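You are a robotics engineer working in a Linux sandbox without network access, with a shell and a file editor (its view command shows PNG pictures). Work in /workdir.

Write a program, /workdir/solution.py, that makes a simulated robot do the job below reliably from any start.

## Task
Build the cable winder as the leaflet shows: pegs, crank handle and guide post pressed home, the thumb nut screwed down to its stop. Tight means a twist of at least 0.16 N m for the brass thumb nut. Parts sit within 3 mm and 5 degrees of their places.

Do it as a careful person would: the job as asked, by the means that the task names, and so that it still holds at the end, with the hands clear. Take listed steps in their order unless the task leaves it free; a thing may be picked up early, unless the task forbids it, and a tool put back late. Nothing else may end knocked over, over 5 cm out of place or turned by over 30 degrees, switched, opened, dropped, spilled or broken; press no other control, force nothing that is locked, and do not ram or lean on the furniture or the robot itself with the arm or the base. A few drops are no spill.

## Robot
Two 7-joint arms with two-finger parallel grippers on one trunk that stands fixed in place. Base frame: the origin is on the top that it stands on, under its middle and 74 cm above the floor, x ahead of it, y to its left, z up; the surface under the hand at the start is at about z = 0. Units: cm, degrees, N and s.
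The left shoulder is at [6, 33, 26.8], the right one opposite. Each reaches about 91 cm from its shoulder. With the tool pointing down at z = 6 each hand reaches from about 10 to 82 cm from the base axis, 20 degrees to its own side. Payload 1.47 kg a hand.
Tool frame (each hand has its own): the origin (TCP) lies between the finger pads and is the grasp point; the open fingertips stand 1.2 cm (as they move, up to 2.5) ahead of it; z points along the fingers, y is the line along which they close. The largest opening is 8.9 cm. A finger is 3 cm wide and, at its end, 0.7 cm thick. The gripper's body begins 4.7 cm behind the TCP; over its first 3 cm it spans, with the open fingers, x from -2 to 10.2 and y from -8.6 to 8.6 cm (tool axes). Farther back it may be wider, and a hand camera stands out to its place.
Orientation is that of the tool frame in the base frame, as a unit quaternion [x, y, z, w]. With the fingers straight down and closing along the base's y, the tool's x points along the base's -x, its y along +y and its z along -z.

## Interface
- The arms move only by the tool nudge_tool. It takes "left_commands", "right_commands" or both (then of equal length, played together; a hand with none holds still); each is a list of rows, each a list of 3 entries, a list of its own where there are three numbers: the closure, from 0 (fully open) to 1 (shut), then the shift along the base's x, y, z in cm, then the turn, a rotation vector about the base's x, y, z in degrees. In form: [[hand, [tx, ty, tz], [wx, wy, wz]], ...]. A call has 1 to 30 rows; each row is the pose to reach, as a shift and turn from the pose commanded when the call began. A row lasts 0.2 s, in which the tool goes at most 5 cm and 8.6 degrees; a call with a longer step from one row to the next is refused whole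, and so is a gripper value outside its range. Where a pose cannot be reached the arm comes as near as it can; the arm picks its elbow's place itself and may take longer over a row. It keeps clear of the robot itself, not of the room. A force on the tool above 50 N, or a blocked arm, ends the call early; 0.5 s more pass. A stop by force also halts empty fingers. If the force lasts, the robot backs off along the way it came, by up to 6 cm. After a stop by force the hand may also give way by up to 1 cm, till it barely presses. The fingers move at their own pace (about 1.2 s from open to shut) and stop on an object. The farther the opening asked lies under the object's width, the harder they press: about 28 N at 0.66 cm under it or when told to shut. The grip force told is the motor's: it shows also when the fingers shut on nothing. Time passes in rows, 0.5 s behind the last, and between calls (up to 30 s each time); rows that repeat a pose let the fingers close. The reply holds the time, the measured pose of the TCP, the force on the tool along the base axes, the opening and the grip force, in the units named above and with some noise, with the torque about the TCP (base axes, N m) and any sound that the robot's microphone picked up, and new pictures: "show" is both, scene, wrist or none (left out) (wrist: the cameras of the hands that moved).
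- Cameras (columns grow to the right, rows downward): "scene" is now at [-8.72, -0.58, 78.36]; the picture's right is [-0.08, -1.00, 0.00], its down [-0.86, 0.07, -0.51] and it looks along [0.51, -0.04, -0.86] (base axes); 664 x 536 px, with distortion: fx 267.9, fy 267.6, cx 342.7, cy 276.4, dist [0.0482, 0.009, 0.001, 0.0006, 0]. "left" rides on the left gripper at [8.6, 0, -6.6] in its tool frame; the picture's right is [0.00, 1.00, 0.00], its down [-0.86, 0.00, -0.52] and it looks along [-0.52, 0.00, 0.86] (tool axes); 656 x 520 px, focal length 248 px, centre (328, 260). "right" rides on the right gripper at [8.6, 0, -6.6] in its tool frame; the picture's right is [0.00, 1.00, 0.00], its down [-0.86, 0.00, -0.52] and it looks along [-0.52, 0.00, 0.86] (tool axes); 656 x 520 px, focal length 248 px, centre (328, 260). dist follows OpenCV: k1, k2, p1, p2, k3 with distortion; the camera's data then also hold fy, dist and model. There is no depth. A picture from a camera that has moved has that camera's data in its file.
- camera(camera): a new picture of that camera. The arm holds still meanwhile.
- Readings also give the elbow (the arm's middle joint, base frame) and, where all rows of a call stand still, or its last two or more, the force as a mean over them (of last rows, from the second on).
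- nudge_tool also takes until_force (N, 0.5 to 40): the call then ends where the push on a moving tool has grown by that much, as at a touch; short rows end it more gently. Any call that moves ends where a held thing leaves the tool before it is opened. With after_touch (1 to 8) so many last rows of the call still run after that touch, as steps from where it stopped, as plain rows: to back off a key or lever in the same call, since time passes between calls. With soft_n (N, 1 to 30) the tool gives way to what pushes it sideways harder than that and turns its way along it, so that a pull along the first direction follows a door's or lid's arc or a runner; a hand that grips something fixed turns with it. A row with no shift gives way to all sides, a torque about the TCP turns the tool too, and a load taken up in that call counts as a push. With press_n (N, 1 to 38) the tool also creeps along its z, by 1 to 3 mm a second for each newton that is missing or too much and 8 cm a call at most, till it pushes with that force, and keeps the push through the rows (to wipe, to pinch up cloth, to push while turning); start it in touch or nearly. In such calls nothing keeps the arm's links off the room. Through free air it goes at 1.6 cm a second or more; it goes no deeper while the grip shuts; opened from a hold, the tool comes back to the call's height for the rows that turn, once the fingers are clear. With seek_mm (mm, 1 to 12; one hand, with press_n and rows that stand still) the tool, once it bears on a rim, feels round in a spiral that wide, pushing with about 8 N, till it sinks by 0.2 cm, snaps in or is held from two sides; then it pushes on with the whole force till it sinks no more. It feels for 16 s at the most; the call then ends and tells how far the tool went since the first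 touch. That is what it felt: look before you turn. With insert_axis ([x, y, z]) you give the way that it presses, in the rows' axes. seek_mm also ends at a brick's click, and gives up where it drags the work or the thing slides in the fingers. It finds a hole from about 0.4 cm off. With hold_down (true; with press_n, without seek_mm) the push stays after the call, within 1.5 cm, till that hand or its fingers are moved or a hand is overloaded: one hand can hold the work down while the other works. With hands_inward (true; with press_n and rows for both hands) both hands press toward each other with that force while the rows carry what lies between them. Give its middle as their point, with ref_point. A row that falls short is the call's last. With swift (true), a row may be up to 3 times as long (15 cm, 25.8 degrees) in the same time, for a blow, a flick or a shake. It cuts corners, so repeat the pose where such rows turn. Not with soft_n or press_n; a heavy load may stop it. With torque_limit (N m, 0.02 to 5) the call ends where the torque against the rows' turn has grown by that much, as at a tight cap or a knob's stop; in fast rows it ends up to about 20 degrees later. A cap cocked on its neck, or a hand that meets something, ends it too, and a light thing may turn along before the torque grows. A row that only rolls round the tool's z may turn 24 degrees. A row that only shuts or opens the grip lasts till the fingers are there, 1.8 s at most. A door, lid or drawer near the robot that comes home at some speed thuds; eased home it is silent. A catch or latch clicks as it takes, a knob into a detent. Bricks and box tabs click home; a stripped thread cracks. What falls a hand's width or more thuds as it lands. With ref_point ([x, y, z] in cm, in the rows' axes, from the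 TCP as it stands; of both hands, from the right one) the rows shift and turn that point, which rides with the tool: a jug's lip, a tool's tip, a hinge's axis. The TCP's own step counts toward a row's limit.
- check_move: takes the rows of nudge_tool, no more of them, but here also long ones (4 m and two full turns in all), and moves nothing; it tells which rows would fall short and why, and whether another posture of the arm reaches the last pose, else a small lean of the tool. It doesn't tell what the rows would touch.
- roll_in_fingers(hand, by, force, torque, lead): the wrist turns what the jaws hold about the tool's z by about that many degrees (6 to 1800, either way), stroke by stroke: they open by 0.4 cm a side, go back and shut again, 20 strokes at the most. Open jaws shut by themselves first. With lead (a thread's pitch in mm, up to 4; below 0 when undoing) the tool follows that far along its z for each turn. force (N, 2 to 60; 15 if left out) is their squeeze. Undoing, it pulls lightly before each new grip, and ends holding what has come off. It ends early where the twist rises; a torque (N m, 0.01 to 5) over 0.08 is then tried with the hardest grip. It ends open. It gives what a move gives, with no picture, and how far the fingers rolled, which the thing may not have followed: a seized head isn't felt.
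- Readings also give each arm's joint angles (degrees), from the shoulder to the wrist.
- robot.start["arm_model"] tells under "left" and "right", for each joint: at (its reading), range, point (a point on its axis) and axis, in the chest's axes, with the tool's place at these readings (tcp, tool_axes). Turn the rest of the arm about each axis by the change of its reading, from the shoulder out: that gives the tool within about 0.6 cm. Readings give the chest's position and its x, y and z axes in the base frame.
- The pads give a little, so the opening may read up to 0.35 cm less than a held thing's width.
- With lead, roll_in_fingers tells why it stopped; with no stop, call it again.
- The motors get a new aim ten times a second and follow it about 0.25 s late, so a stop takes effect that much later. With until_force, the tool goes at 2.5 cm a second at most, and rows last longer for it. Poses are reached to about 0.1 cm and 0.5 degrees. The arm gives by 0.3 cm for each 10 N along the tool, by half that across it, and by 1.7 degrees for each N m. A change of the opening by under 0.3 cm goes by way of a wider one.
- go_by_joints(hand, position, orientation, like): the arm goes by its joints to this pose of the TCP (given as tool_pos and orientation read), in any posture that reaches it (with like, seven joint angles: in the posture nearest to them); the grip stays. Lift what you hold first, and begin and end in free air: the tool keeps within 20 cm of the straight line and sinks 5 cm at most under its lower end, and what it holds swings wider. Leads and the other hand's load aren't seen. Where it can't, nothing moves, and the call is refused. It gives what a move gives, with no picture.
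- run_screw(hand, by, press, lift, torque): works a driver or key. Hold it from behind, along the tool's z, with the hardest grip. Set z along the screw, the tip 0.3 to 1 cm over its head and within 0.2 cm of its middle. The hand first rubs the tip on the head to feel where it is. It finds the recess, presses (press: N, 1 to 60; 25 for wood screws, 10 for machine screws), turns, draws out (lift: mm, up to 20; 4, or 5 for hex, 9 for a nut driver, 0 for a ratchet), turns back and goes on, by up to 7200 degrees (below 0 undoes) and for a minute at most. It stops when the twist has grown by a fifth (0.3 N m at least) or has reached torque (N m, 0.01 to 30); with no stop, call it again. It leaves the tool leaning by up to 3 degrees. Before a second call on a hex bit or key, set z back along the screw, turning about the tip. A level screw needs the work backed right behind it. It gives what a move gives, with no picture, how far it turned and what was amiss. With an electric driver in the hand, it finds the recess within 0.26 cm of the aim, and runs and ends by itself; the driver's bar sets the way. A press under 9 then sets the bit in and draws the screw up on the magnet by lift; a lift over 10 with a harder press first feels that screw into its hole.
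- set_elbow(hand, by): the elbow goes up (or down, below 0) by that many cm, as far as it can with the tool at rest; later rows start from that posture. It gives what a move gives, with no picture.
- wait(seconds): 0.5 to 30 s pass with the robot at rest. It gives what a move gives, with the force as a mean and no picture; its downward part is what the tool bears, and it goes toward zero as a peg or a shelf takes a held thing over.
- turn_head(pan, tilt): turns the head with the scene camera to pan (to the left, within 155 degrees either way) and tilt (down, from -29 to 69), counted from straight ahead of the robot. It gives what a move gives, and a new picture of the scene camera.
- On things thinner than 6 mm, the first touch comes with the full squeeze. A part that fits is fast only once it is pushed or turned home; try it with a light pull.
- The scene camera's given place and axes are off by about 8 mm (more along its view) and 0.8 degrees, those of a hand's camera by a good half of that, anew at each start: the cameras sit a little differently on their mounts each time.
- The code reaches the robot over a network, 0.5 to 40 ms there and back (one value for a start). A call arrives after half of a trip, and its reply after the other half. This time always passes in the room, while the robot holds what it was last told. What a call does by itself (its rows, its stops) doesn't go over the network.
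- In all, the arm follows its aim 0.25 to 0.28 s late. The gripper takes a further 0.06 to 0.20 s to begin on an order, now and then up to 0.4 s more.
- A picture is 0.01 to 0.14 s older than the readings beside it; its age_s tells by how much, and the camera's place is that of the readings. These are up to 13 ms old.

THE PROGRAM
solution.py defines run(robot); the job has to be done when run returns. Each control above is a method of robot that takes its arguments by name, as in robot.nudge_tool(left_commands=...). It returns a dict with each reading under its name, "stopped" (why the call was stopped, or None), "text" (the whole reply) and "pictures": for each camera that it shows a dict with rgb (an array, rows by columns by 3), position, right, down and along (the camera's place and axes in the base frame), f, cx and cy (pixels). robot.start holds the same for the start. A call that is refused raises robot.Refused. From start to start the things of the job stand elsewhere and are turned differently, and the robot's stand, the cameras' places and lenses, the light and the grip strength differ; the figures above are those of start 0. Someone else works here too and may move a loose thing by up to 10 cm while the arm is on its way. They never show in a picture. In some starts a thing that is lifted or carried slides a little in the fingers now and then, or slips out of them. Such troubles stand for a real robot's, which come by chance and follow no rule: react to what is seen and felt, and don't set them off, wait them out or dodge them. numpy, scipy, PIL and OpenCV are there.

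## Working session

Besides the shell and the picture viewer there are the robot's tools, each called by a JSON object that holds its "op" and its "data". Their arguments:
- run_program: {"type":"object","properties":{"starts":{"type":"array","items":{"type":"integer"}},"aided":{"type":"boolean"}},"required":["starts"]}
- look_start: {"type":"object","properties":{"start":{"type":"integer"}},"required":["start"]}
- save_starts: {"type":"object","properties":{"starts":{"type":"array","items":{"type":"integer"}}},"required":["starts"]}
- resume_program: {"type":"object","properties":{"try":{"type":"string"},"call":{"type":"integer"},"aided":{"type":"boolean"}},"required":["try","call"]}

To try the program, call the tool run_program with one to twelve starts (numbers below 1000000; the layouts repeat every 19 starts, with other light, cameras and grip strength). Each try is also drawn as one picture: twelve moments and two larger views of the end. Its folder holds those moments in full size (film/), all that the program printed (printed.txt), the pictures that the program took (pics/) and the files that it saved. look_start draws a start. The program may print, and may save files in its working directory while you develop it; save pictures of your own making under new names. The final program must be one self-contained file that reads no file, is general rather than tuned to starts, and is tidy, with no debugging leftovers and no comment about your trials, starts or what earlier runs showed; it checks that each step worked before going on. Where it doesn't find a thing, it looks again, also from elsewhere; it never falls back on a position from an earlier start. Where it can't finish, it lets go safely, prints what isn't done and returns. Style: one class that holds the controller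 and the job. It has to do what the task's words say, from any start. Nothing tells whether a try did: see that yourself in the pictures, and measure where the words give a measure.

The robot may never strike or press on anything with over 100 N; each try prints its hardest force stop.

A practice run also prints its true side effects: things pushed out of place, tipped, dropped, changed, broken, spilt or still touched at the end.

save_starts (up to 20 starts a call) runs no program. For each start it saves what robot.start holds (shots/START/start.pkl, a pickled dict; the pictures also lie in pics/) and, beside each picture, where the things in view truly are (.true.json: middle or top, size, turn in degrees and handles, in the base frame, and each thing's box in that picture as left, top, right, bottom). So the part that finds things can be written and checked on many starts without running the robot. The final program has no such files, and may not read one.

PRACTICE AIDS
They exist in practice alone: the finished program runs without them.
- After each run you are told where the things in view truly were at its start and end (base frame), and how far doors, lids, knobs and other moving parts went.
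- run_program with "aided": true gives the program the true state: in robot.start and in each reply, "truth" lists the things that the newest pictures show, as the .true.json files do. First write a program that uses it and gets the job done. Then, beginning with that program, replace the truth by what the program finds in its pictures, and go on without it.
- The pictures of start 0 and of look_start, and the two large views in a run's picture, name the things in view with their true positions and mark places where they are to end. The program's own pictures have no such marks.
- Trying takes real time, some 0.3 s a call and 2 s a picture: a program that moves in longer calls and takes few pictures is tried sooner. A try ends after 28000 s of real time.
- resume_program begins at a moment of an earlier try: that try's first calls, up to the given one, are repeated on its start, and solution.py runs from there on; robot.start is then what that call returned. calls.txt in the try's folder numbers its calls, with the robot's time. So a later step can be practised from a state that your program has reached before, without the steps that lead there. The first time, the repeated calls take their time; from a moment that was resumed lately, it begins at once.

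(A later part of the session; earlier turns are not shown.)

```bash
cd /workdir; ls; wc -l src/*.py; cat src/p3_plan.py
```

```text
build.py
cams.py
ed.py
lst.py
pics
runs
shots
solution.py
src
src_019
start0
sumr.sh
t1.py
t10.py
t11.py
t12.py
t13.py
t14.py
t15.py
t16.py
t17.py
t18.py
t19.py
t2.py
t20.py
t21.py
t22.py
t3.py
t4.py
t5.py
t6.py
t7.py
t8.py
t9.py
v
   22 src/data.py
   77 src/devbase.py
   50 src/dims.py
  371 src/p1_vision.py
  238 src/p2_find.py
  147 src/p3_plan.py
  671 src/p4_job.py
   48 src/probe.py
   34 src/replay.py
   33 src/rl.py
 1691 total
from p2_find import *


# ---------------------------------------------------------------------------- holding things

# How far above a standing part's underside the fingertips go; the first is preferred.
GRIP_HEIGHTS = {"ring": [.2], "nut": [.25], "blue": [1.8], "yellow": [1.3], "peg": [2.3], "handle": [2.65], "post": [4.3, 5.6]}
TILTS = (0, -18, 18, -35, 35)
# How far from a lying pin's lower end it is gripped, and the tilt of the grip from which it can be stood up.
LYING_GRIP = {"peg": 3.4, "handle": 3.8, "post": 6.1}
SLANT = 55
PAD = np.array([0, 0, 1.5])  # the middle of the finger pads' contact, in the tool frame
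CLEAR = 14.3                 # all that is carried stays above this height
OPEN_X = 24                  # from this x on the gripper can turn without meeting the mast or an arm's base
CRAMPED = 14                 # a hole nearer than this to an arm's base is out of reach beside the spool
DRAW = 4.2                   # how far the foot may be drawn out for that
RELEASE = {"ring": 4.9, "nut": 11.0}  # where these are let go: the palm meets the axle, and the thread begins


def width_between(kind, low, high):
    radii, heights = np.array(PROFILE[kind]).T
    return 2 * radii[(heights >= low - .01) & (heights <= high + .01)].max()


def standing_hold(kind, height, tilt, cost=0):
    """A standing part's pose in the tool frame, with the fingertips' lowest corner at a height on it."""
    width, rot, sine = width_between(kind, height, 99), attitude(0, tilt).T, np.sin(np.radians(tilt))
    crossing = np.array([-1.55 * sine, 0, fingertip(width)])
    pos = crossing - rot[:, 2] * (height + (1.5 - abs(crossing[0])) * abs(sine))
    return Record(**vars(body(kind, pos, rot)), width=width, cost=cost + abs(tilt) / 15 + (tilt > 0))


def lying_hold(kind, heading, tilt):
    """A lying pin's pose in the tool frame, with the fingertips' lowest corner just over the table."""
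    width, tool, rot = 2 * RADIUS[kind], attitude(heading, tilt), lying(kind)
    corner = np.array([-1.5 * np.sign(tilt), 0, fingertip(width)])
    middle = np.array([LENGTH[kind] / 2 - LYING_GRIP[kind], 0, RADIUS[kind] - .15])
    pos = corner + (middle - rot[:, 2] * LENGTH[kind] / 2) @ tool
    return Record(**vars(body(kind, pos, tool.T @ rot)), width=width, cost=abs(tilt) / 30)


def holds_for(part):
    if part.rot[2, 2] < .5:
        return [lying_hold(part.kind, *way) for way in [(180, SLANT), *product((0, 180), TILTS)]]
    return [standing_hold(part.kind, height, tilt, 2 * rank)
            for rank, height in enumerate(GRIP_HEIGHTS[part.kind]) for tilt in TILTS]


def can_stand(hold):
    """Whether a hold lets the part be brought upright without tilting the tool too far."""
    return hold.rot[2, 2] < -.68


def tool_pose(hold, place, spin=0):
    """The tool's pose that puts a held part at a place, spun about the vertical."""
    rot = turn(spin * UP) @ place.rot @ hold.rot.T
    return place.pos - rot @ hold.pos, rot


def carried(hold, pose):
    """A held part where a pose of the tool puts it."""
    return body(hold.kind, pose[0] + pose[1] @ hold.pos, pose[1] @ hold.rot)


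def slid(hold, down, change):
    """A hold in which the part has moved (across, between the pads, down) and turned; down is in the tool frame."""
    down, rot = unit(down * [1, 0, 1]), turn(change[3:])
    shift = change[:3] @ [np.cross([0, 1, 0], down), [0, 1, 0], down]
    return Record(**{**vars(hold), "pos": PAD + shift + rot @ (hold.pos - PAD), "rot": rot @ hold.rot})


def raised(pose, height):
    return pose[0] + height * UP, pose[1]


def aloft(pose, hold):
    """A pose, raised till the fingers and what they hold clear all that stands on the table."""
    lowest = min(pose[0][2] - 3.2, surface(carried(hold, pose))[:, 2].min() if hold else np.inf)
    return raised(pose, max(0, CLEAR - lowest))


def staged(pose):
    """A pose moved out from between the mast and the arms' bases."""
    return np.maximum(pose[0], [OPEN_X, -np.inf, -np.inf]), pose[1]


def box_points(boxes, step=.6):
    return np.concatenate([list(product(*[np.linspace(a, b, int(2 + (b - a) / step)) for a, b in zip(low, high)]))
                           for low, high in boxes])


def robot_points(pan):
    """Points on the mast, its bracket and the arms' bases, and in the space behind them."""
    columns = [(0, 0, 4.7, 0, 7), (-.5, 0, 1.8, 7, 40), (-4, 0, 1.8, 0, 40), (-7.5, 0, 1.8, 0, 40)]
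    columns += [(x, y, radius, 0, top) for x, y, _ in SHOULDER.values() for radius, top in ((6.4, 2), (5.3, 36))]
    rings = [circle(x, y, z, radius, int(8 * radius))[0] for x, y, radius, low, high in columns for z in np.arange(low, high + .1)]
    return np.concatenate(rings + [box_points([((-10, -2.5, 8.9), (6.3, 2.5, 10.3))], .8) @ turn(pan * UP).T])


def gap(points, pose, opening):
    """The least distance between some points and the gripper; below 0 if one is inside it."""
    local = ((points - pose[0]) @ pose[1]).astype(np.float32)
    boxes = gripper_boxes(opening).astype(np.float32)[:, :, None]
    gaps = np.maximum(boxes[:, 0] - local, local - boxes[:, 1])
    return np.min(np.linalg.norm(np.maximum(gaps, 0), axis=-1) + np.minimum(gaps.max(-1), 0), initial=9)


def strain(hand, pose):
    """A cost for how near an arm is to its limits at a pose."""
    wrist = pose[0] - 24.7 * pose[1][:, 2] - SHOULDER[hand]
    along = wrist @ pose[1][:, 2]
    distance = np.hypot(along, np.linalg.norm(wrist - along * pose[1][:, 2]) - 7.6)
    swing = max(abs(polar(hand, end)[3]) for end in (pose, staged(pose)))
    if not 12.7 < distance < 64 or swing > 155:
        return np.inf
    return max(0, 17 - distance) ** 2 / 2 + max(0, distance - 48) ** 2 / 30 + max(0, swing - 115) ** 2 / 500


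def postures(hold, place, spins, margin, solid, guessed):
    """The ways for either hand to have a held part at a place, with what they cost.

    solid are points of known things and guessed are points on top of unknown ones.
    """
    solid, guessed = (points[np.linalg.norm((points - place.pos)[:, :2], axis=1) < 30] for points in (solid, guessed))
    ways = []
    for spin in spins:
        pose = tool_pose(hold, place, spin)
        strains = {hand: strain(hand, pose) for hand in SIDE}
        room = gap(solid, pose, hold.width + margin) if min(strains.values()) < np.inf else 0
        if room > .1:
            cost = 6 * max(0, 1.2 - room) ** 2 + 6 * max(0, 1 - gap(guessed, pose, hold.width + margin)) ** 2
            ways += [Record(hand=hand, hold=hold, place=place, spin=spin, pose=pose, cost=cost + extra, reachable=None)
                     for hand, extra in strains.items() if extra < np.inf]
    return ways


def other_hand(hand):
    return "left" if hand == "right" else "right"


def turning_cost(pick, put):
    """A cost for the turn between two ways; a disc's holes have to come out along the foot, as in the leaflet."""
    spin = put.spin - pick.spin
    if pick.hold.kind in DISCS and spin % 90:
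        return np.inf
    swings = [polar(way.hand, way.pose)[3] for way in (pick, put)]
    return abs(swings[1] - swings[0]) / 200 + 2 * (pick.hold.kind == "yellow" and spin != 0)
```

```bash
cd /workdir; sed -n 1,420p src/p4_job.py
```

```text
from p3_plan import *


# ---------------------------------------------------------------------------- the controller and the job

# Two rounds of looks for each hand: x, distance from the foot toward its own side, the camera's swing and its tilt.
STATIONS = [[(24, 10, -130, 25), (38, 0, -50, 15), (40, 18, 20, 20), (28, 26, 110, 10)],
            [(30, 3, 130, 20), (44, 14, -110, 15), (32, 30, -60, 28), (24, 14, 30, 25)]]
SPINS = range(0, 360, 15)
# Offsets (x, y, turn) from the measured place, for one try after another at an insertion.
SEARCH = [(0, 0, 0), (0, 0, 0), (.12, 0, 2), (-.12, 0, -2), (0, .12, 4), (0, -.12, -4)]
NUT_TORQUE = .22


class CableWinder:
    """Drives the robot and builds the winder.  Any trouble raises RuntimeError, and leads to a fresh survey."""

    def __init__(self, robot):
        self.robot, self.reply = robot, dict(robot.start)
        self.closure = {hand: 0. for hand in SIDE}
        self.parked = set()
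        self.correction = {hand: np.zeros(6) for hand in SIDE}
        self.calibrated = False
        self.lost = True               # whether the winder has to be sought with the head's camera
        self.drawn = False             # whether the foot has been drawn out
        self.started = False           # whether any part has been gripped yet
        self.foot = self.spool = None  # the foot, and the pose of what turns on its axle
        self.done = []                 # the seats that are filled
        self.loose = []                # the block and the parts on the table
        self.clutter = np.zeros(AREA.shape[:2])
        self.hand = self.hold = None   # the hand that holds a part, and that part's pose in its tool frame
        self.grasp = None              # that pose when the part was gripped, or when it last slid
        self.doubted = set()           # the kinds of things whose places were doubted in this step

    # ------------------------------------------------------------------------ moving

    def pose(self, hand):
        return np.array(self.reply[hand + "_tool_pos"]), Rotation.from_quat(self.reply[hand + "_orientation"]).as_matrix()

    def rows(self, hand, poses):
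        start, start_rot = self.pose(hand)
        rows, twist = [], np.zeros(3)
        for pos, rot in poses:
            short = turn_between(start_rot, rot)
            twist = short + 360 * unit(short) * round((twist - short) @ unit(short) / 360)
            rows.append([self.closure[hand], (pos - start).tolist(), twist.tolist()])
        return {hand + "_commands": rows}

    def nudge(self, hand, poses, **options):
        """One call of rows.  Returns False if it ended at the touch that was asked for."""
        self.reply = self.robot.nudge_tool(**self.rows(hand, poses), **options)
        stopped = self.reply["stopped"]
        if stopped and "as much as was asked" not in stopped:
            raise RuntimeError(f"the {hand} hand was {stopped}")
        return not stopped

    def move(self, hand, poses, pace=4., **options):
        """Go through some poses, at a pace in cm for each row.  Returns False if a touch ended the move."""
        steps = subdivide([self.pose(hand), *poses], pace, 6.5)
        for first in range(0, len(steps), 20):
            part = steps[first:first + 20]
            if not self.nudge(hand, part, **options):
                return False
            if np.linalg.norm(self.pose(hand)[0] - part[-1][0]) > 1:
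                raise RuntimeError(f"the {hand} hand fell short")
        return True

    def lower(self, hand, pose, heights):
        """Come down toward a pose in stages, taking out part of the sideways error at each.  Returns False at a touch."""
        for height in heights:
            pos, rot = self.pose(hand)
            aim = pose[0] + height * UP
            aim[:2] -= .45 * (aim - pos)[:2] * (np.linalg.norm((aim - pos)[:2]) < .25)
            if not self.move(hand, [(aim, pose[1] if height > .6 else rot)], 1.5, until_force=6):
                return False
        return True

    def held_by(self, hand):
        return self.hold if hand == self.hand else None

    def lift(self, hand):
        """Rise clear of the table's things, or as far as the arm can."""
        self.nudge(hand, subdivide([self.pose(hand), aloft(self.pose(hand), self.held_by(hand))], 1.5, 6.5))

    def way(self, hand, pose, hold=None):
        """The poses that lead a lifted hand round to the place above a pose."""
        start, end = aloft(self.pose(hand), self.held_by(hand)), aloft(pose, hold or self.held_by(hand))
        return [staged(start), *arc(hand, staged(start), staged(end)), end]

    def can_reach(self, hand, pose, hold=None):
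        """Whether a hand gets to a pose, and far enough above it for a part that it will hold there."""
        self.make_room(hand)
        poses = self.way(hand, pose, hold)
        return "every row is in reach" in self.robot.check_move(**self.rows(hand, [*poses, raised(poses[-1], 1), pose]))["text"]

    def travel(self, hand, pose):
        self.make_room(hand)
        self.parked.discard(hand)
        self.move(hand, self.way(hand, pose), 3. if self.hand == hand else 4.)
        if self.reply[hand + "_elbow"][2] < 35:
            self.reply = self.robot.set_elbow(hand=hand, by=30)

    def park(self, hand):
        if hand not in self.parked:
            self.move(hand, self.way(hand, (np.array([30, 56 * SIDE[hand], 30]), attitude(44 * SIDE[hand]))))
            self.parked.add(hand)

    def make_room(self, hand):
        self.park(other_hand(hand))

    def set_opening(self, hand, opening, wait=True):
        """Ask for an opening: at once, or along with the next move."""
        self.closure[hand] = float(np.clip(1 - opening / 8.9, 0, 1))
        if wait:
            self.nudge(hand, [self.pose(hand)] * 3)

    # ------------------------------------------------------------------------ looking

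    def look(self, hand):
        self.nudge(hand, [self.pose(hand)], show="wrist")
        return mounted(make_view(self.reply, hand), self.correction[hand])

    def past_held(self, view):
        """A view in which nothing is sought behind the part that its own hand holds."""
        if view.hand != self.hand:
            return view
        points = surface(self.hold)
        return Record(**{**vars(view), "boxes": np.concatenate([view.boxes, [[points.min(0), points.max(0)]]])})

    def seated(self, seat, frames=None):
        """A part at its seat; the post's is on the foot and all others are on the spool."""
        frame = (frames or (self.foot, self.spool))[seat.kind != "post"]
        return body(seat.kind, frame.pos + frame.rot @ [seat.x, seat.y, seat.z], frame.rot)

    def winder(self, frames=None):
        return [frames[0] if frames else self.foot] + [self.seated(seat, frames) for seat in self.done]

    def in_hand(self):
        return [carried(self.hold, self.pose(self.hand))] if self.hand else []

    def fit_winder(self, views, frames, play=.3, reaches=(5, 3, 2, 1.5)):
        """The foot's and the spool's poses that suit the pictures best near given ones, and the share of edges found."""
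        def moved(x):
            foot = shifted(frames[0], np.insert(x[:3], 2, 0))
            return foot, body("spool", foot.pos + [x[3], x[4], 0], turn(x[5] * UP) @ frames[1].rot)

        result = fit(lambda x: list(product(views, self.winder(moved(x)))), [play, play, 2, .05, .05, 4], reaches,
                     lambda x: self.winder(moved(x)) + self.in_hand())
        shares, counts = (values[::len(self.done) + 1] for values in (result.shares, result.counts))
        return Record(frames=moved(result.x), share=result.share, foot_share=shares @ counts / max(counts.sum(), 1))

    def track_winder(self, view):
        result = self.fit_winder([view], (self.foot, self.spool), reaches=(8, 5, 3, 2, 1.5))
        if result.share < .5:
            raise RuntimeError("the winder isn't where it was")
        self.foot, self.spool = result.frames

    def find_winder(self, views):
        """Find the winder where it was, or else anywhere on the table.  Returns whether it is found."""
        def best(guesses):
            return max((self.fit_winder(views, frames, .5, (6, 4, 2, 1.5)) for frames in guesses), key=lambda result: result.share)

        result = best([(self.foot, self.spool)])
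        discs = [seat for seat in self.done if seat.kind in DISCS]
        rough = rough_flat(views, "foot", discs[-1:]) if result.share < .65 else None
        if rough:
            foot = best([(foot, foot) for foot in (rough, spun(rough, 180))]).frames[0]
            angles = range(0, [1, 90, 360][len(discs)], 15)
            result = max(result, best([(foot, shifted(foot, [0, 0, 0, angle])) for angle in angles]), key=lambda result: result.share)
        self.foot, self.spool = result.frames
        return max(result.share, result.foot_share) > .55

    def over_seat(self, views, seat, height):
        """The part that the pictures show at a seat, near some height, with the share of its edges found."""
        part = shifted(self.seated(seat), [0, 0, height - seat.z, 0])
        others = [self.seated(other) for other in self.done if other != seat] + [self.foot] + self.in_hand()
        result = fit(lambda x: list(product(views, [shifted(part, x)])), [.04, .04, .3, 1], (4, 3, 2, 1.5), lambda x: others)
        return Record(**vars(shifted(part, result.x)), share=result.share)

    def is_seated(self, views, seat):
        part = self.over_seat(views, seat, seat.z)
        return part.share > .55 and abs(part.pos[2] - seat.z) < .3

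    def track_hold(self, view, spread=(.02, .1, .3, .5, 1.5, 3)):
        """Measure how the held part sits between the fingers; it may have slid down, or even tipped."""
        def attempt(depth, tip):
            start = slid(self.grasp, down, np.array([0, 0, depth, 0, tip, 0]))
            result = fit(lambda x: [(view, carried(slid(start, down, x), pose))], spread, (6, 4, 2, 1.5), lambda x: self.winder())
            return np.average([result.share, .6], weights=[result.counts[0], 15]), slid(start, down, result.x)

        self.check_grip()
        pose = self.pose(self.hand)
        down = -pose[1][2]
        share, self.hold = attempt(0, 0)
        for doubt, tips in ((.65, [0]), (.42, [-20, -10, 10, 20])):
            if share < doubt:
                better, hold = max((attempt(*start) for start in product((-.5, 0, .5, 1, 1.5), tips)), key=lambda result: result[0])
                if better > max(share + .15, .5):
                    share, self.hold, self.grasp = better, hold, hold
        if share < .3:
            raise RuntimeError(f"the {self.hold.kind} isn't seen between the fingers")

    def is_holding(self):
        return self.reply[self.hand + "_grip_width"] > self.hold.width - .55 and self.reply[self.hand + "_grip_force"] > 5

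    def check_grip(self):
        if not self.is_holding():
            raise RuntimeError(f"the {self.hold.kind} isn't in the fingers")

    # ------------------------------------------------------------------------ surveying

    def spot_foot(self):
        """Find the foot roughly with the head's camera, moving the arms and the head if need be."""
        foot = None if self.foot else rough_flat([prepared(make_view(self.robot.start, "scene"))], "foot")
        for pan in (0, -40, 40):
            if foot is None:
                for hand in SIDE:
                    self.park(hand)
                self.reply = self.robot.turn_head(pan=pan, tilt=60)
                foot = rough_flat([prepared(make_view(self.reply, "scene"))], "foot")
        if foot is None:
            raise RuntimeError("the winder's foot isn't seen")
        self.foot = self.spool = foot

    def look_round(self, stations):
        """Pictures of the table from both hands."""
        views = []
        for hand in sorted(SIDE, key=lambda hand: hand in self.parked):
            if hand != self.hand:
                self.set_opening(hand, .6, wait=False)
            for x, away, swing, tilt in stations:
                pos = np.array([x, SIDE[hand] * max(SIDE[hand] * self.foot.pos[1] + away, -10), 23])
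                pose = pos, attitude(bearing(pos - SHOULDER[hand]) + SIDE[hand] * swing, tilt)
                if self.can_reach(hand, pose):
                    self.travel(hand, pose)
                    views.append(self.past_held(self.look(hand)))
        return [prepared(view) for view in views]

    def calibrate(self, views):
        """Learn how the hand cameras sit on their mounts, from the foot, the block and the discs."""
        flats = [flat for flat in (rough_flat(views, kind) for kind in FACE) if flat]
        if len(flats) < 2:
            raise RuntimeError("too little of the kit is seen")
        for _ in range(2):
            self.correction, flats = fit_mounts(views, flats)
            views = [mounted(view, self.correction[view.hand]) for view in views]
            flats = [turned_to_holes(views, flat) for flat in flats]
        self.calibrated = True
        return views

    def next_seats(self):
        """The empty seats of the leaflet's next step."""
        empty = [seat for seat in SEATS if seat not in self.done]
        return [seat for seat in empty if seat.kind == empty[0].kind]

    def missing(self):
        """The kinds of the parts that are neither mounted, held nor known to be on the table."""
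        kinds = [seat.kind for seat in SEATS if seat not in self.done]
        for thing in self.loose + self.in_hand():
            if thing.kind in kinds:
                kinds.remove(thing.kind)
        return kinds

    def take_stock(self, views):
        """Bring the winder, the loose parts and the clutter up to date with some pictures."""
        self.done += [seat for seat in self.next_seats() if not self.hand and self.is_seated(views, seat)]
        before, self.loose = [thing for thing in self.loose if thing.kind in SMALL], []
        for kind in ["block"] + [kind for kind in DISCS if kind in self.missing()]:
            self.loose += find_flat(views, kind, self.winder())
        for part in before:
            part = refined(views, part, self.winder() + self.loose)
            if part.kind in self.missing() and is_there(views, part, self.winder() + self.loose):
                self.loose.append(part)
        for seat in self.next_seats():
            if seat.kind in self.missing() and self.started:
                heights = np.arange(seat.z + .4, seat.entry + .4, .4)
                part = max((self.over_seat(views, seat, height) for height in heights), key=lambda part: part.share)
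                self.loose += [part] * bool(part.share > .65)
        self.loose += find_small(views, self.missing(), self.winder() + self.loose)
        self.clutter = clutter_heights(views, self.winder() + self.loose)

    def survey(self):
        """Find the winder and all parts; what the first round of looks misses is sought from other places."""
        if self.lost:
            self.spot_foot()
        views = []
        for stations in STATIONS:
            views += self.look_round(stations)
            if not self.calibrated:
                views = self.calibrate(views)
            self.lost = not self.find_winder(views)
            if not self.lost:
                self.take_stock(views)
                if not self.missing():
                    return
        if self.lost:
            raise RuntimeError("the winder isn't seen")

    # ------------------------------------------------------------------------ planning

    def obstacles(self, but=None):
        """Points of the known things, and points on top of the unknown ones."""
        solid = [surface(thing) for thing in self.winder() + self.loose if thing is not but]
        guessed = (AREA + self.clutter[..., None] * UP)[::2, ::2][self.clutter[::2, ::2] > 0]
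        return np.concatenate(solid + [robot_points(self.reply["head pan, tilt"][0])]), guessed

    def goal(self, seat, height=None):
        """A part over its seat, by default at the height where the hand is done with it."""
        goal = self.seated(seat)
        if seat.kind not in PINS:
            goal.pos[:2] = self.foot.pos[:2]
        goal.pos[2] = RELEASE.get(seat.kind, seat.z) if height is None else height
        return goal

    def mountings(self, hold, seats, spins=SPINS):
        """The ways to bring a held part to one of some seats."""
        if not can_stand(hold) or (hold.kind == "nut" and hold.rot[2, 2] > -.99):
            return []
        ways, obstacles = [], self.obstacles()
        for seat in seats:
            for way in postures(hold, self.goal(seat), spins, 1, *obstacles):
                entering = self.goal(seat, seat.entry + 1)
                pos, rot = tool_pose(hold, entering, way.spin)
                way.seat = seat
                way.cost += 3 * hidden(entering.pos + np.outer([0, .5, 1, 2], UP), pos + rot @ CAMERA, self.winder()).sum()
                ways.append(way)
        return ways

    def is_reachable(self, way):
        if way.reachable is None:
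            way.reachable = self.can_reach(way.hand, way.pose, way.hold)
        return way.reachable

    def cheapest(self, ways):
        """The cheapest of some ways that is in reach, or None."""
        return next(filter(self.is_reachable, sorted(ways, key=lambda way: way.cost)[:20]), None)

    def choose_pick(self, seats):
        """The best way to take up a part for some seats; best of all one that needs no second grip."""
        picks, mountings = [], {}
        for part in self.loose:
            if part.kind == seats[0].kind:
                standing, obstacles = part.rot[2, 2] > .5, self.obstacles(but=part)
                for number, hold in enumerate(holds_for(part)):
                    if (standing, number) not in mountings:
                        mountings[standing, number] = self.mountings(hold, seats)
                    picks += [(pick.cost + hold.cost + .5 * (pick.hand in self.parked), pick, mountings[standing, number])
                              for pick in postures(hold, part, SPINS if standing else [0], 1.8, *obstacles)]
        regrip = 10 + min((put.cost for puts in mountings.values() for put in puts), default=0)
        plans = [(cost + regrip + 8 * (not can_stand(pick.hold)), pick, pick) for cost, pick, _ in picks]
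        plans += [(cost + put.cost + turning_cost(pick, put), pick, put)
                  for cost, pick, puts in picks for put in puts if put.hand == pick.hand]
        for cost, pick, put in sorted(plans, key=lambda plan: plan[0]):
            if cost < np.inf and False not in (pick.reachable, put.reachable) and self.is_reachable(pick) and self.is_reachable(put):
                return pick
        raise RuntimeError(f"no {seats[0].kind} is found within reach")

    def choose_mounting(self, seats):
        """The best way to bring the held part to one of some seats, or None."""
        kind, swing = self.hold.kind, polar(self.hand, self.pose(self.hand))[3]
        ways = [way for way in self.mountings(self.hold, seats, SPINS[::6] if kind in DISCS else SPINS) if way.hand == self.hand]
        for way in ways:
            way.cost += 2 * (kind == "yellow" and way.spin != 0) + abs(polar(way.hand, way.pose)[3] - swing) / 200
        return self.cheapest(ways)

    def choose_rest(self):
        """A way to put the held part on a free spot: upright, or else lying ready for the slanting grip."""
        kind, hand, obstacles = self.hold.kind, self.hand, self.obstacles()
        room = CELL * distance_transform_edt(~(around(self.winder() + self.loose, 0) | (self.clutter > 0)))
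        merit = np.minimum(room - RADIUS[kind], 5) - .12 * np.linalg.norm(AREA - [32, self.foot.pos[1] / 3, 0], axis=-1)
        while merit.max() > -3:
            spot = AREA[np.unravel_index(merit.argmax(), merit.shape)]
            merit[np.linalg.norm(AREA - spot, axis=-1) < 6] = -9
            if can_stand(self.hold):
                plans = [[way] for way in postures(self.hold, body(kind, spot), SPINS, 1.8, *obstacles)]
            else:
                plans = []
                for rot in (lying(kind, yaw) for yaw in SPINS):
                    place = body(kind, spot + RADIUS[kind] * UP - LENGTH[kind] / 2 * rot[:, 2], rot)
                    plans += product(*[postures(hold, place, [0], 1.8, *obstacles) for hold in (self.hold, holds_for(place)[0])])
            for plan in sorted(plans, key=lambda plan: sum(way.cost for way in plan)):
                if all(way.hand == hand and way.cost < 3 for way in plan) and all(map(self.is_reachable, plan)):
                    return plan[0]
        raise RuntimeError(f"there is no free spot for the {kind}")

    # ------------------------------------------------------------------------ taking up and setting down

    def track_part(self, view, part, close=False):
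        """A loose part as a picture shows it; from close by, a lying pin may turn out to lie the other way round."""
        others = [thing for thing in self.winder() + self.loose if thing is not part]
        found = refined([view], part, others, reaches=(7, 4, 2, 1.5))
        if close and part.rot[2, 2] < .5:
            turned = refined([view], spun(found, 180), others)
            found = turned if turned.share > found.share + .03 else found
        if found.share < .4:
            raise RuntimeError(f"the {part.kind} isn't where it was")
        part.pos, part.rot = found.pos, found.rot

    def check_neighbours(self, view, part):
        """Raise if something that could have come near a part has left its place."""
        known = self.winder() + self.loose
        for thing in [self.foot] + self.loose:
            if thing is not part and np.linalg.norm(thing.pos - part.pos) < 22 and thing.kind not in self.doubted:
                found = refined([self.past_held(view)], thing, [other for other in known if other is not thing])
                if found.count > 40 and found.share < .35:
                    self.doubted.add(thing.kind)
                    raise RuntimeError(f"the {thing.kind} isn't where it was")

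    def grip(self, hand, hold, part):
        """Close the fingers on a part that rests between them, and measure how it sits."""
        self.set_opening(hand, hold.width - .85)
        pos, rot = self.pose(hand)
        self.hand, self.started = hand, True
        self.hold = Record(**vars(body(part.kind, (part.pos - pos) @ rot * [1, 0, 1], rot.T @ part.rot)), width=hold.width)
        self.check_grip()
        self.loose = [thing for thing in self.loose if thing is not part]
        self.hold.width, self.grasp = self.reply[hand + "_grip_width"], self.hold
        self.track_hold(self.look(hand), (.1, .15, .015, .5, 1, 2))
        self.grasp = self.hold
```

```bash
cd /workdir; sed -n 420,900p src/p4_job.py
```

```text
    def let_go(self, margin):
        hand, width = self.hand, self.hold.width
        self.hand = self.hold = None
        self.set_opening(hand, width + margin)

    def come_down(self, way, heights):
        if not self.lower(way.hand, tool_pose(way.hold, way.place, way.spin), heights):
            raise RuntimeError(f"the {way.hand} hand touched something on its way down")

    def pick(self, way):
        """Grip a part where it is, unless the close look shows that it lies the other way round."""
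        hand, hold, part = way.hand, way.hold, way.place
        direction = part.rot[:, 2].copy()
        self.set_opening(hand, hold.width + 1.8, wait=False)
        self.travel(hand, way.pose)
        view = self.look(hand)
        self.track_part(view, part)
        self.check_neighbours(view, part)
        above = surface(part)[:, 2].max() + 1.3 + fingertip(hold.width) - way.pose[0][2]
        self.come_down(way, [above])
        self.track_part(self.look(hand), part, close=True)
        if part.rot[:, 2] @ direction < 0:
            return self.lift(hand)
        self.come_down(way, [above - .5, .7, 0])
        self.grip(hand, hold, part)

    def set_down(self):
        """Put the held part on the table, to be gripped anew."""
        hand, way = self.hand, self.choose_rest()
        self.travel(hand, way.pose)
        view = self.look(hand)
        self.track_hold(view)
        self.check_neighbours(view, way.place)
        way.hold = self.hold
        self.come_down(way, [2, .7])
        self.land(1.2)
        self.loose.append(spun(way.place, way.spin))

    def land(self, depth):
        """Lower the held part till it touches, let go of it and lift the hand."""
        hand = self.hand
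        self.move(hand, [raised(self.pose(hand), -depth)], depth / 12, until_force=2)
        self.let_go(1.8)
        self.lift(hand)

    def draw_out(self, base):
        """Draw the foot by its axle a little away from an arm's base, which leaves no room at the post's hole."""
        taken = around(self.loose, 1) | (self.clutter > 0)
        away = DRAW * unit((self.goal(SEATS[-1]).pos - base) * [1, 1, 0])
        shift = min((turn(angle * UP) @ away for angle in (0, -25, 25, -50, 50)),
                    key=lambda shift: np.sum(taken & footprint(shifted(self.foot, [*shift, 0]))))
        obstacles = self.obstacles(but=self.foot)
        way = self.cheapest([way for tilt in TILTS
                             for way in postures(standing_hold("foot", 5.5, tilt), self.foot, SPINS, 1.8, *obstacles)])
        if way is None:
            raise RuntimeError("the axle is out of reach")
        self.set_opening(way.hand, way.hold.width + 1.8, wait=False)
        self.travel(way.hand, way.pose)
        self.track_winder(self.look(way.hand))
        way.place = self.foot
        self.come_down(way, [7.5, .7, 0])
        self.set_opening(way.hand, 0)
        self.drawn, (pos, rot) = True, self.pose(way.hand)
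        self.move(way.hand, [(pos + shift, rot)], .3, until_force=20)
        self.set_opening(way.hand, way.hold.width + 1.8)
        self.foot = self.spool = shifted(self.foot, [*(self.pose(way.hand)[0] - pos)[:2], 0, 0])
        self.lift(way.hand)
        self.survey()

    # ------------------------------------------------------------------------ mounting

    def depth(self, seat):
        """How far the held part has gone onto the axle or into its hole."""
        return seat.entry - self.in_hand()[0].pos[2]

    def has_entered(self, seat):
        part = self.in_hand()[0]
        return np.linalg.norm((part.pos - self.goal(seat).pos)[:2]) < .3 and .3 < self.depth(seat) < seat.entry - seat.z + .3

    def sink(self, seat, depth, pace, force):
        """Lower the held part to a depth.  Returns False if it met a force on the way."""
        return depth <= self.depth(seat) or self.move(
            self.hand, [raised(self.pose(self.hand), self.depth(seat) - depth)], pace, until_force=force)

    def press(self, rows, **options):
        self.reply = self.robot.nudge_tool(**self.rows(self.hand, [self.pose(self.hand)] * rows), insert_axis=[0, 0, -1], **options)
        self.check_grip()

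    def press_home(self, seat):
        """Press a pin into its hole.  Returns whether it snapped in."""
        self.sink(seat, 1.4, .12, 5)
        for force in (13, 20):
            snapped = "snap" in str(self.reply.get("heard"))
            self.press(8, press_n=force)
            if snapped or "snap" in str(self.reply.get("heard")):
                return True
            if self.depth(seat) < .3:
                return False
        return self.depth(seat) > seat.entry - seat.z - .15

    def slide_on(self, seat):
        """Let a part down the axle, feeling round where it catches.  Returns whether it came far enough."""
        full = seat.entry - self.goal(seat).pos[2]
        stages = [(min(full, 1.7), .15), (full - 1.3, .5), (full + .3 * (seat.kind != "ring"), .15)]
        for tries_left in (2, 1, 0):
            all(self.sink(seat, depth, pace, 4) for depth, pace in stages)
            if self.depth(seat) > full - (.8 if seat.kind == "ring" else .25):
                return True
            if tries_left:
                self.press(2, press_n=4, seek_mm=3)
        return False

    def tighten(self):
        """Screw the nut down until the twist shows that it has met its stop."""
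        hand, width = self.hand, self.hold.width
        pos, rot = self.pose(hand)
        centred = np.append(self.foot.pos[:2], RELEASE["nut"] + GRIP_HEIGHTS["nut"][0] + fingertip(width)), attitude(heading_of(rot))
        self.hand = self.hold = None
        if np.linalg.norm(centred[0] - pos) > .25 or rot[2, 2] > -.999:
            self.set_opening(hand, width + 1)
            self.move(hand, [centred])
        for _ in range(4):
            self.reply = self.robot.roll_in_fingers(hand=hand, by=1080, force=15, torque=NUT_TORQUE, lead=1.25)
            self.closure[hand] = 1 - self.reply[hand + "_grip_width"] / 8.9
            if self.reply["stopped"]:
                break
        if "rose to the torque" not in str(self.reply["stopped"]):
            raise RuntimeError("the nut didn't come tight")

    def insert(self, seat):
        return self.press_home(seat) if seat.kind in PINS else self.slide_on(seat)

    def turn_crank(self):
        """With the handle still in the fingers, set the discs square to the foot as the leaflet shows them."""
        pos, rot = self.pose(self.hand)
        angle = bearing((self.foot.rot.T @ (self.in_hand()[0].pos - self.foot.pos))) + 45
        back = turn(-np.clip(wrap(angle, 90), -10, 10) * UP)
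        self.move(self.hand, [(self.foot.pos + back @ (pos - self.foot.pos), back @ rot)], .2, until_force=5)
        self.spool.rot = back @ self.spool.rot

    def complete(self, seat):
        """Leave an inserted part as it has to be, and look whether it sits there."""
        hand = self.hand
        if seat.kind in DISCS:
            yaw, home = bearing(self.in_hand()[0].rot[:, 0]), bearing(self.foot.rot[:, 0])
            self.spool = body("spool", self.foot.pos, turn((home + wrap(yaw - home, 90) if seat.kind == "blue" else yaw) * UP))
        if seat.kind == "handle":
            self.turn_crank()
        if seat.kind == "nut":
            self.tighten()
        else:
            self.let_go(1)
        self.lift(hand)
        view = self.look(hand)
        self.done.append(seat)
        result = self.fit_winder([view], (self.foot, self.spool), reaches=(8, 5, 3, 2, 1.5))
        self.foot, self.spool = result.frames
        if result.share < .5 or not self.is_seated([view], seat):
            raise RuntimeError(f"the {self.done.pop().kind} isn't seen at its seat")
        print(f"The {seat.kind} is mounted.")

    def mount(self, way):
        hand, seat = self.hand, way.seat

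        def aim(offset=(0, 0, 0)):
            goal = shifted(self.goal(seat, seat.entry), np.insert(offset, 2, 0))
            return tool_pose(self.hold, goal, way.spin)

        def align():
            view = self.look(hand)
            self.track_hold(view)
            self.track_winder(view)

        self.travel(hand, way.pose)
        align()
        for offset in SEARCH:
            self.lower(hand, aim(), [1.6, 1])
            align()
            if self.lower(hand, aim(offset), [.7, .45, .3, .18]) and self.insert(seat):
                return self.complete(seat)
            self.move(hand, [raised(self.pose(hand), max(self.depth(seat), -.5) + 1.6)], .5)
        self.lift(hand)
        self.set_down()
        raise RuntimeError(f"the {seat.kind} didn't go in")

    # ------------------------------------------------------------------------ the job

    def step(self):
        """Bring the next part to its seat, or at least nearer to it."""
        seats = self.next_seats()
        for base in SHOULDER.values():
            if not (self.started or self.drawn) and np.linalg.norm((self.goal(SEATS[-1]).pos - base)[:2]) < CRAMPED:
                self.draw_out(base)
        if not self.hand:
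            self.pick(self.choose_pick(seats))
        if self.hand:
            for seat in filter(self.has_entered, seats):
                if self.insert(seat):
                    return self.complete(seat)
            self.lift(self.hand)
            way = self.choose_mounting(seats)
            if way:
                self.mount(way)
            else:
                self.set_down()

    def recover(self):
        """Notice if the held part is gone, and lift the hands clear."""
        if self.hand and not self.is_holding():
            self.hand = self.hold = None
        for hand in SIDE:
            if hand not in self.parked:
                if hand != self.hand:
                    free = self.reply[hand + "_grip_width"] + (1 if self.reply[hand + "_grip_force"] > 5 else 0)
                    self.set_opening(hand, max(free, 8.9 * (1 - self.closure[hand])))
                self.lift(hand)

    def build(self):
        surveyed, tries = False, 0
        while len(self.done) < len(SEATS) and tries < 12:
            count = len(self.done)
            try:
                if not surveyed:
                    self.recover()
                    self.survey()
                    surveyed = True
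                if len(self.done) < len(SEATS):
                    self.step()
            except (RuntimeError, self.robot.Refused) as trouble:
                print(f"Trouble: {trouble}.")
                surveyed = False
            tries += 1
            if len(self.done) > count:
                tries, self.doubted = 0, set()

    def finish(self):
        """Put down what is still held, take the hands away, and tell what is left undone."""
        for action in (self.recover, lambda: self.hand and self.set_down(), lambda: self.hand and self.land(CLEAR + 1),
                       lambda: self.park("left"), lambda: self.park("right")):
            try:
                action()
            except (RuntimeError, self.robot.Refused) as trouble:
                print(f"Trouble: {trouble}.")
        undone = [seat.kind for seat in SEATS if seat not in self.done]
        print("Not done: " + ", ".join(undone) if undone else "The cable winder is built.")


def run(robot):
    job = CableWinder(robot)
    job.build()
    job.finish()
```

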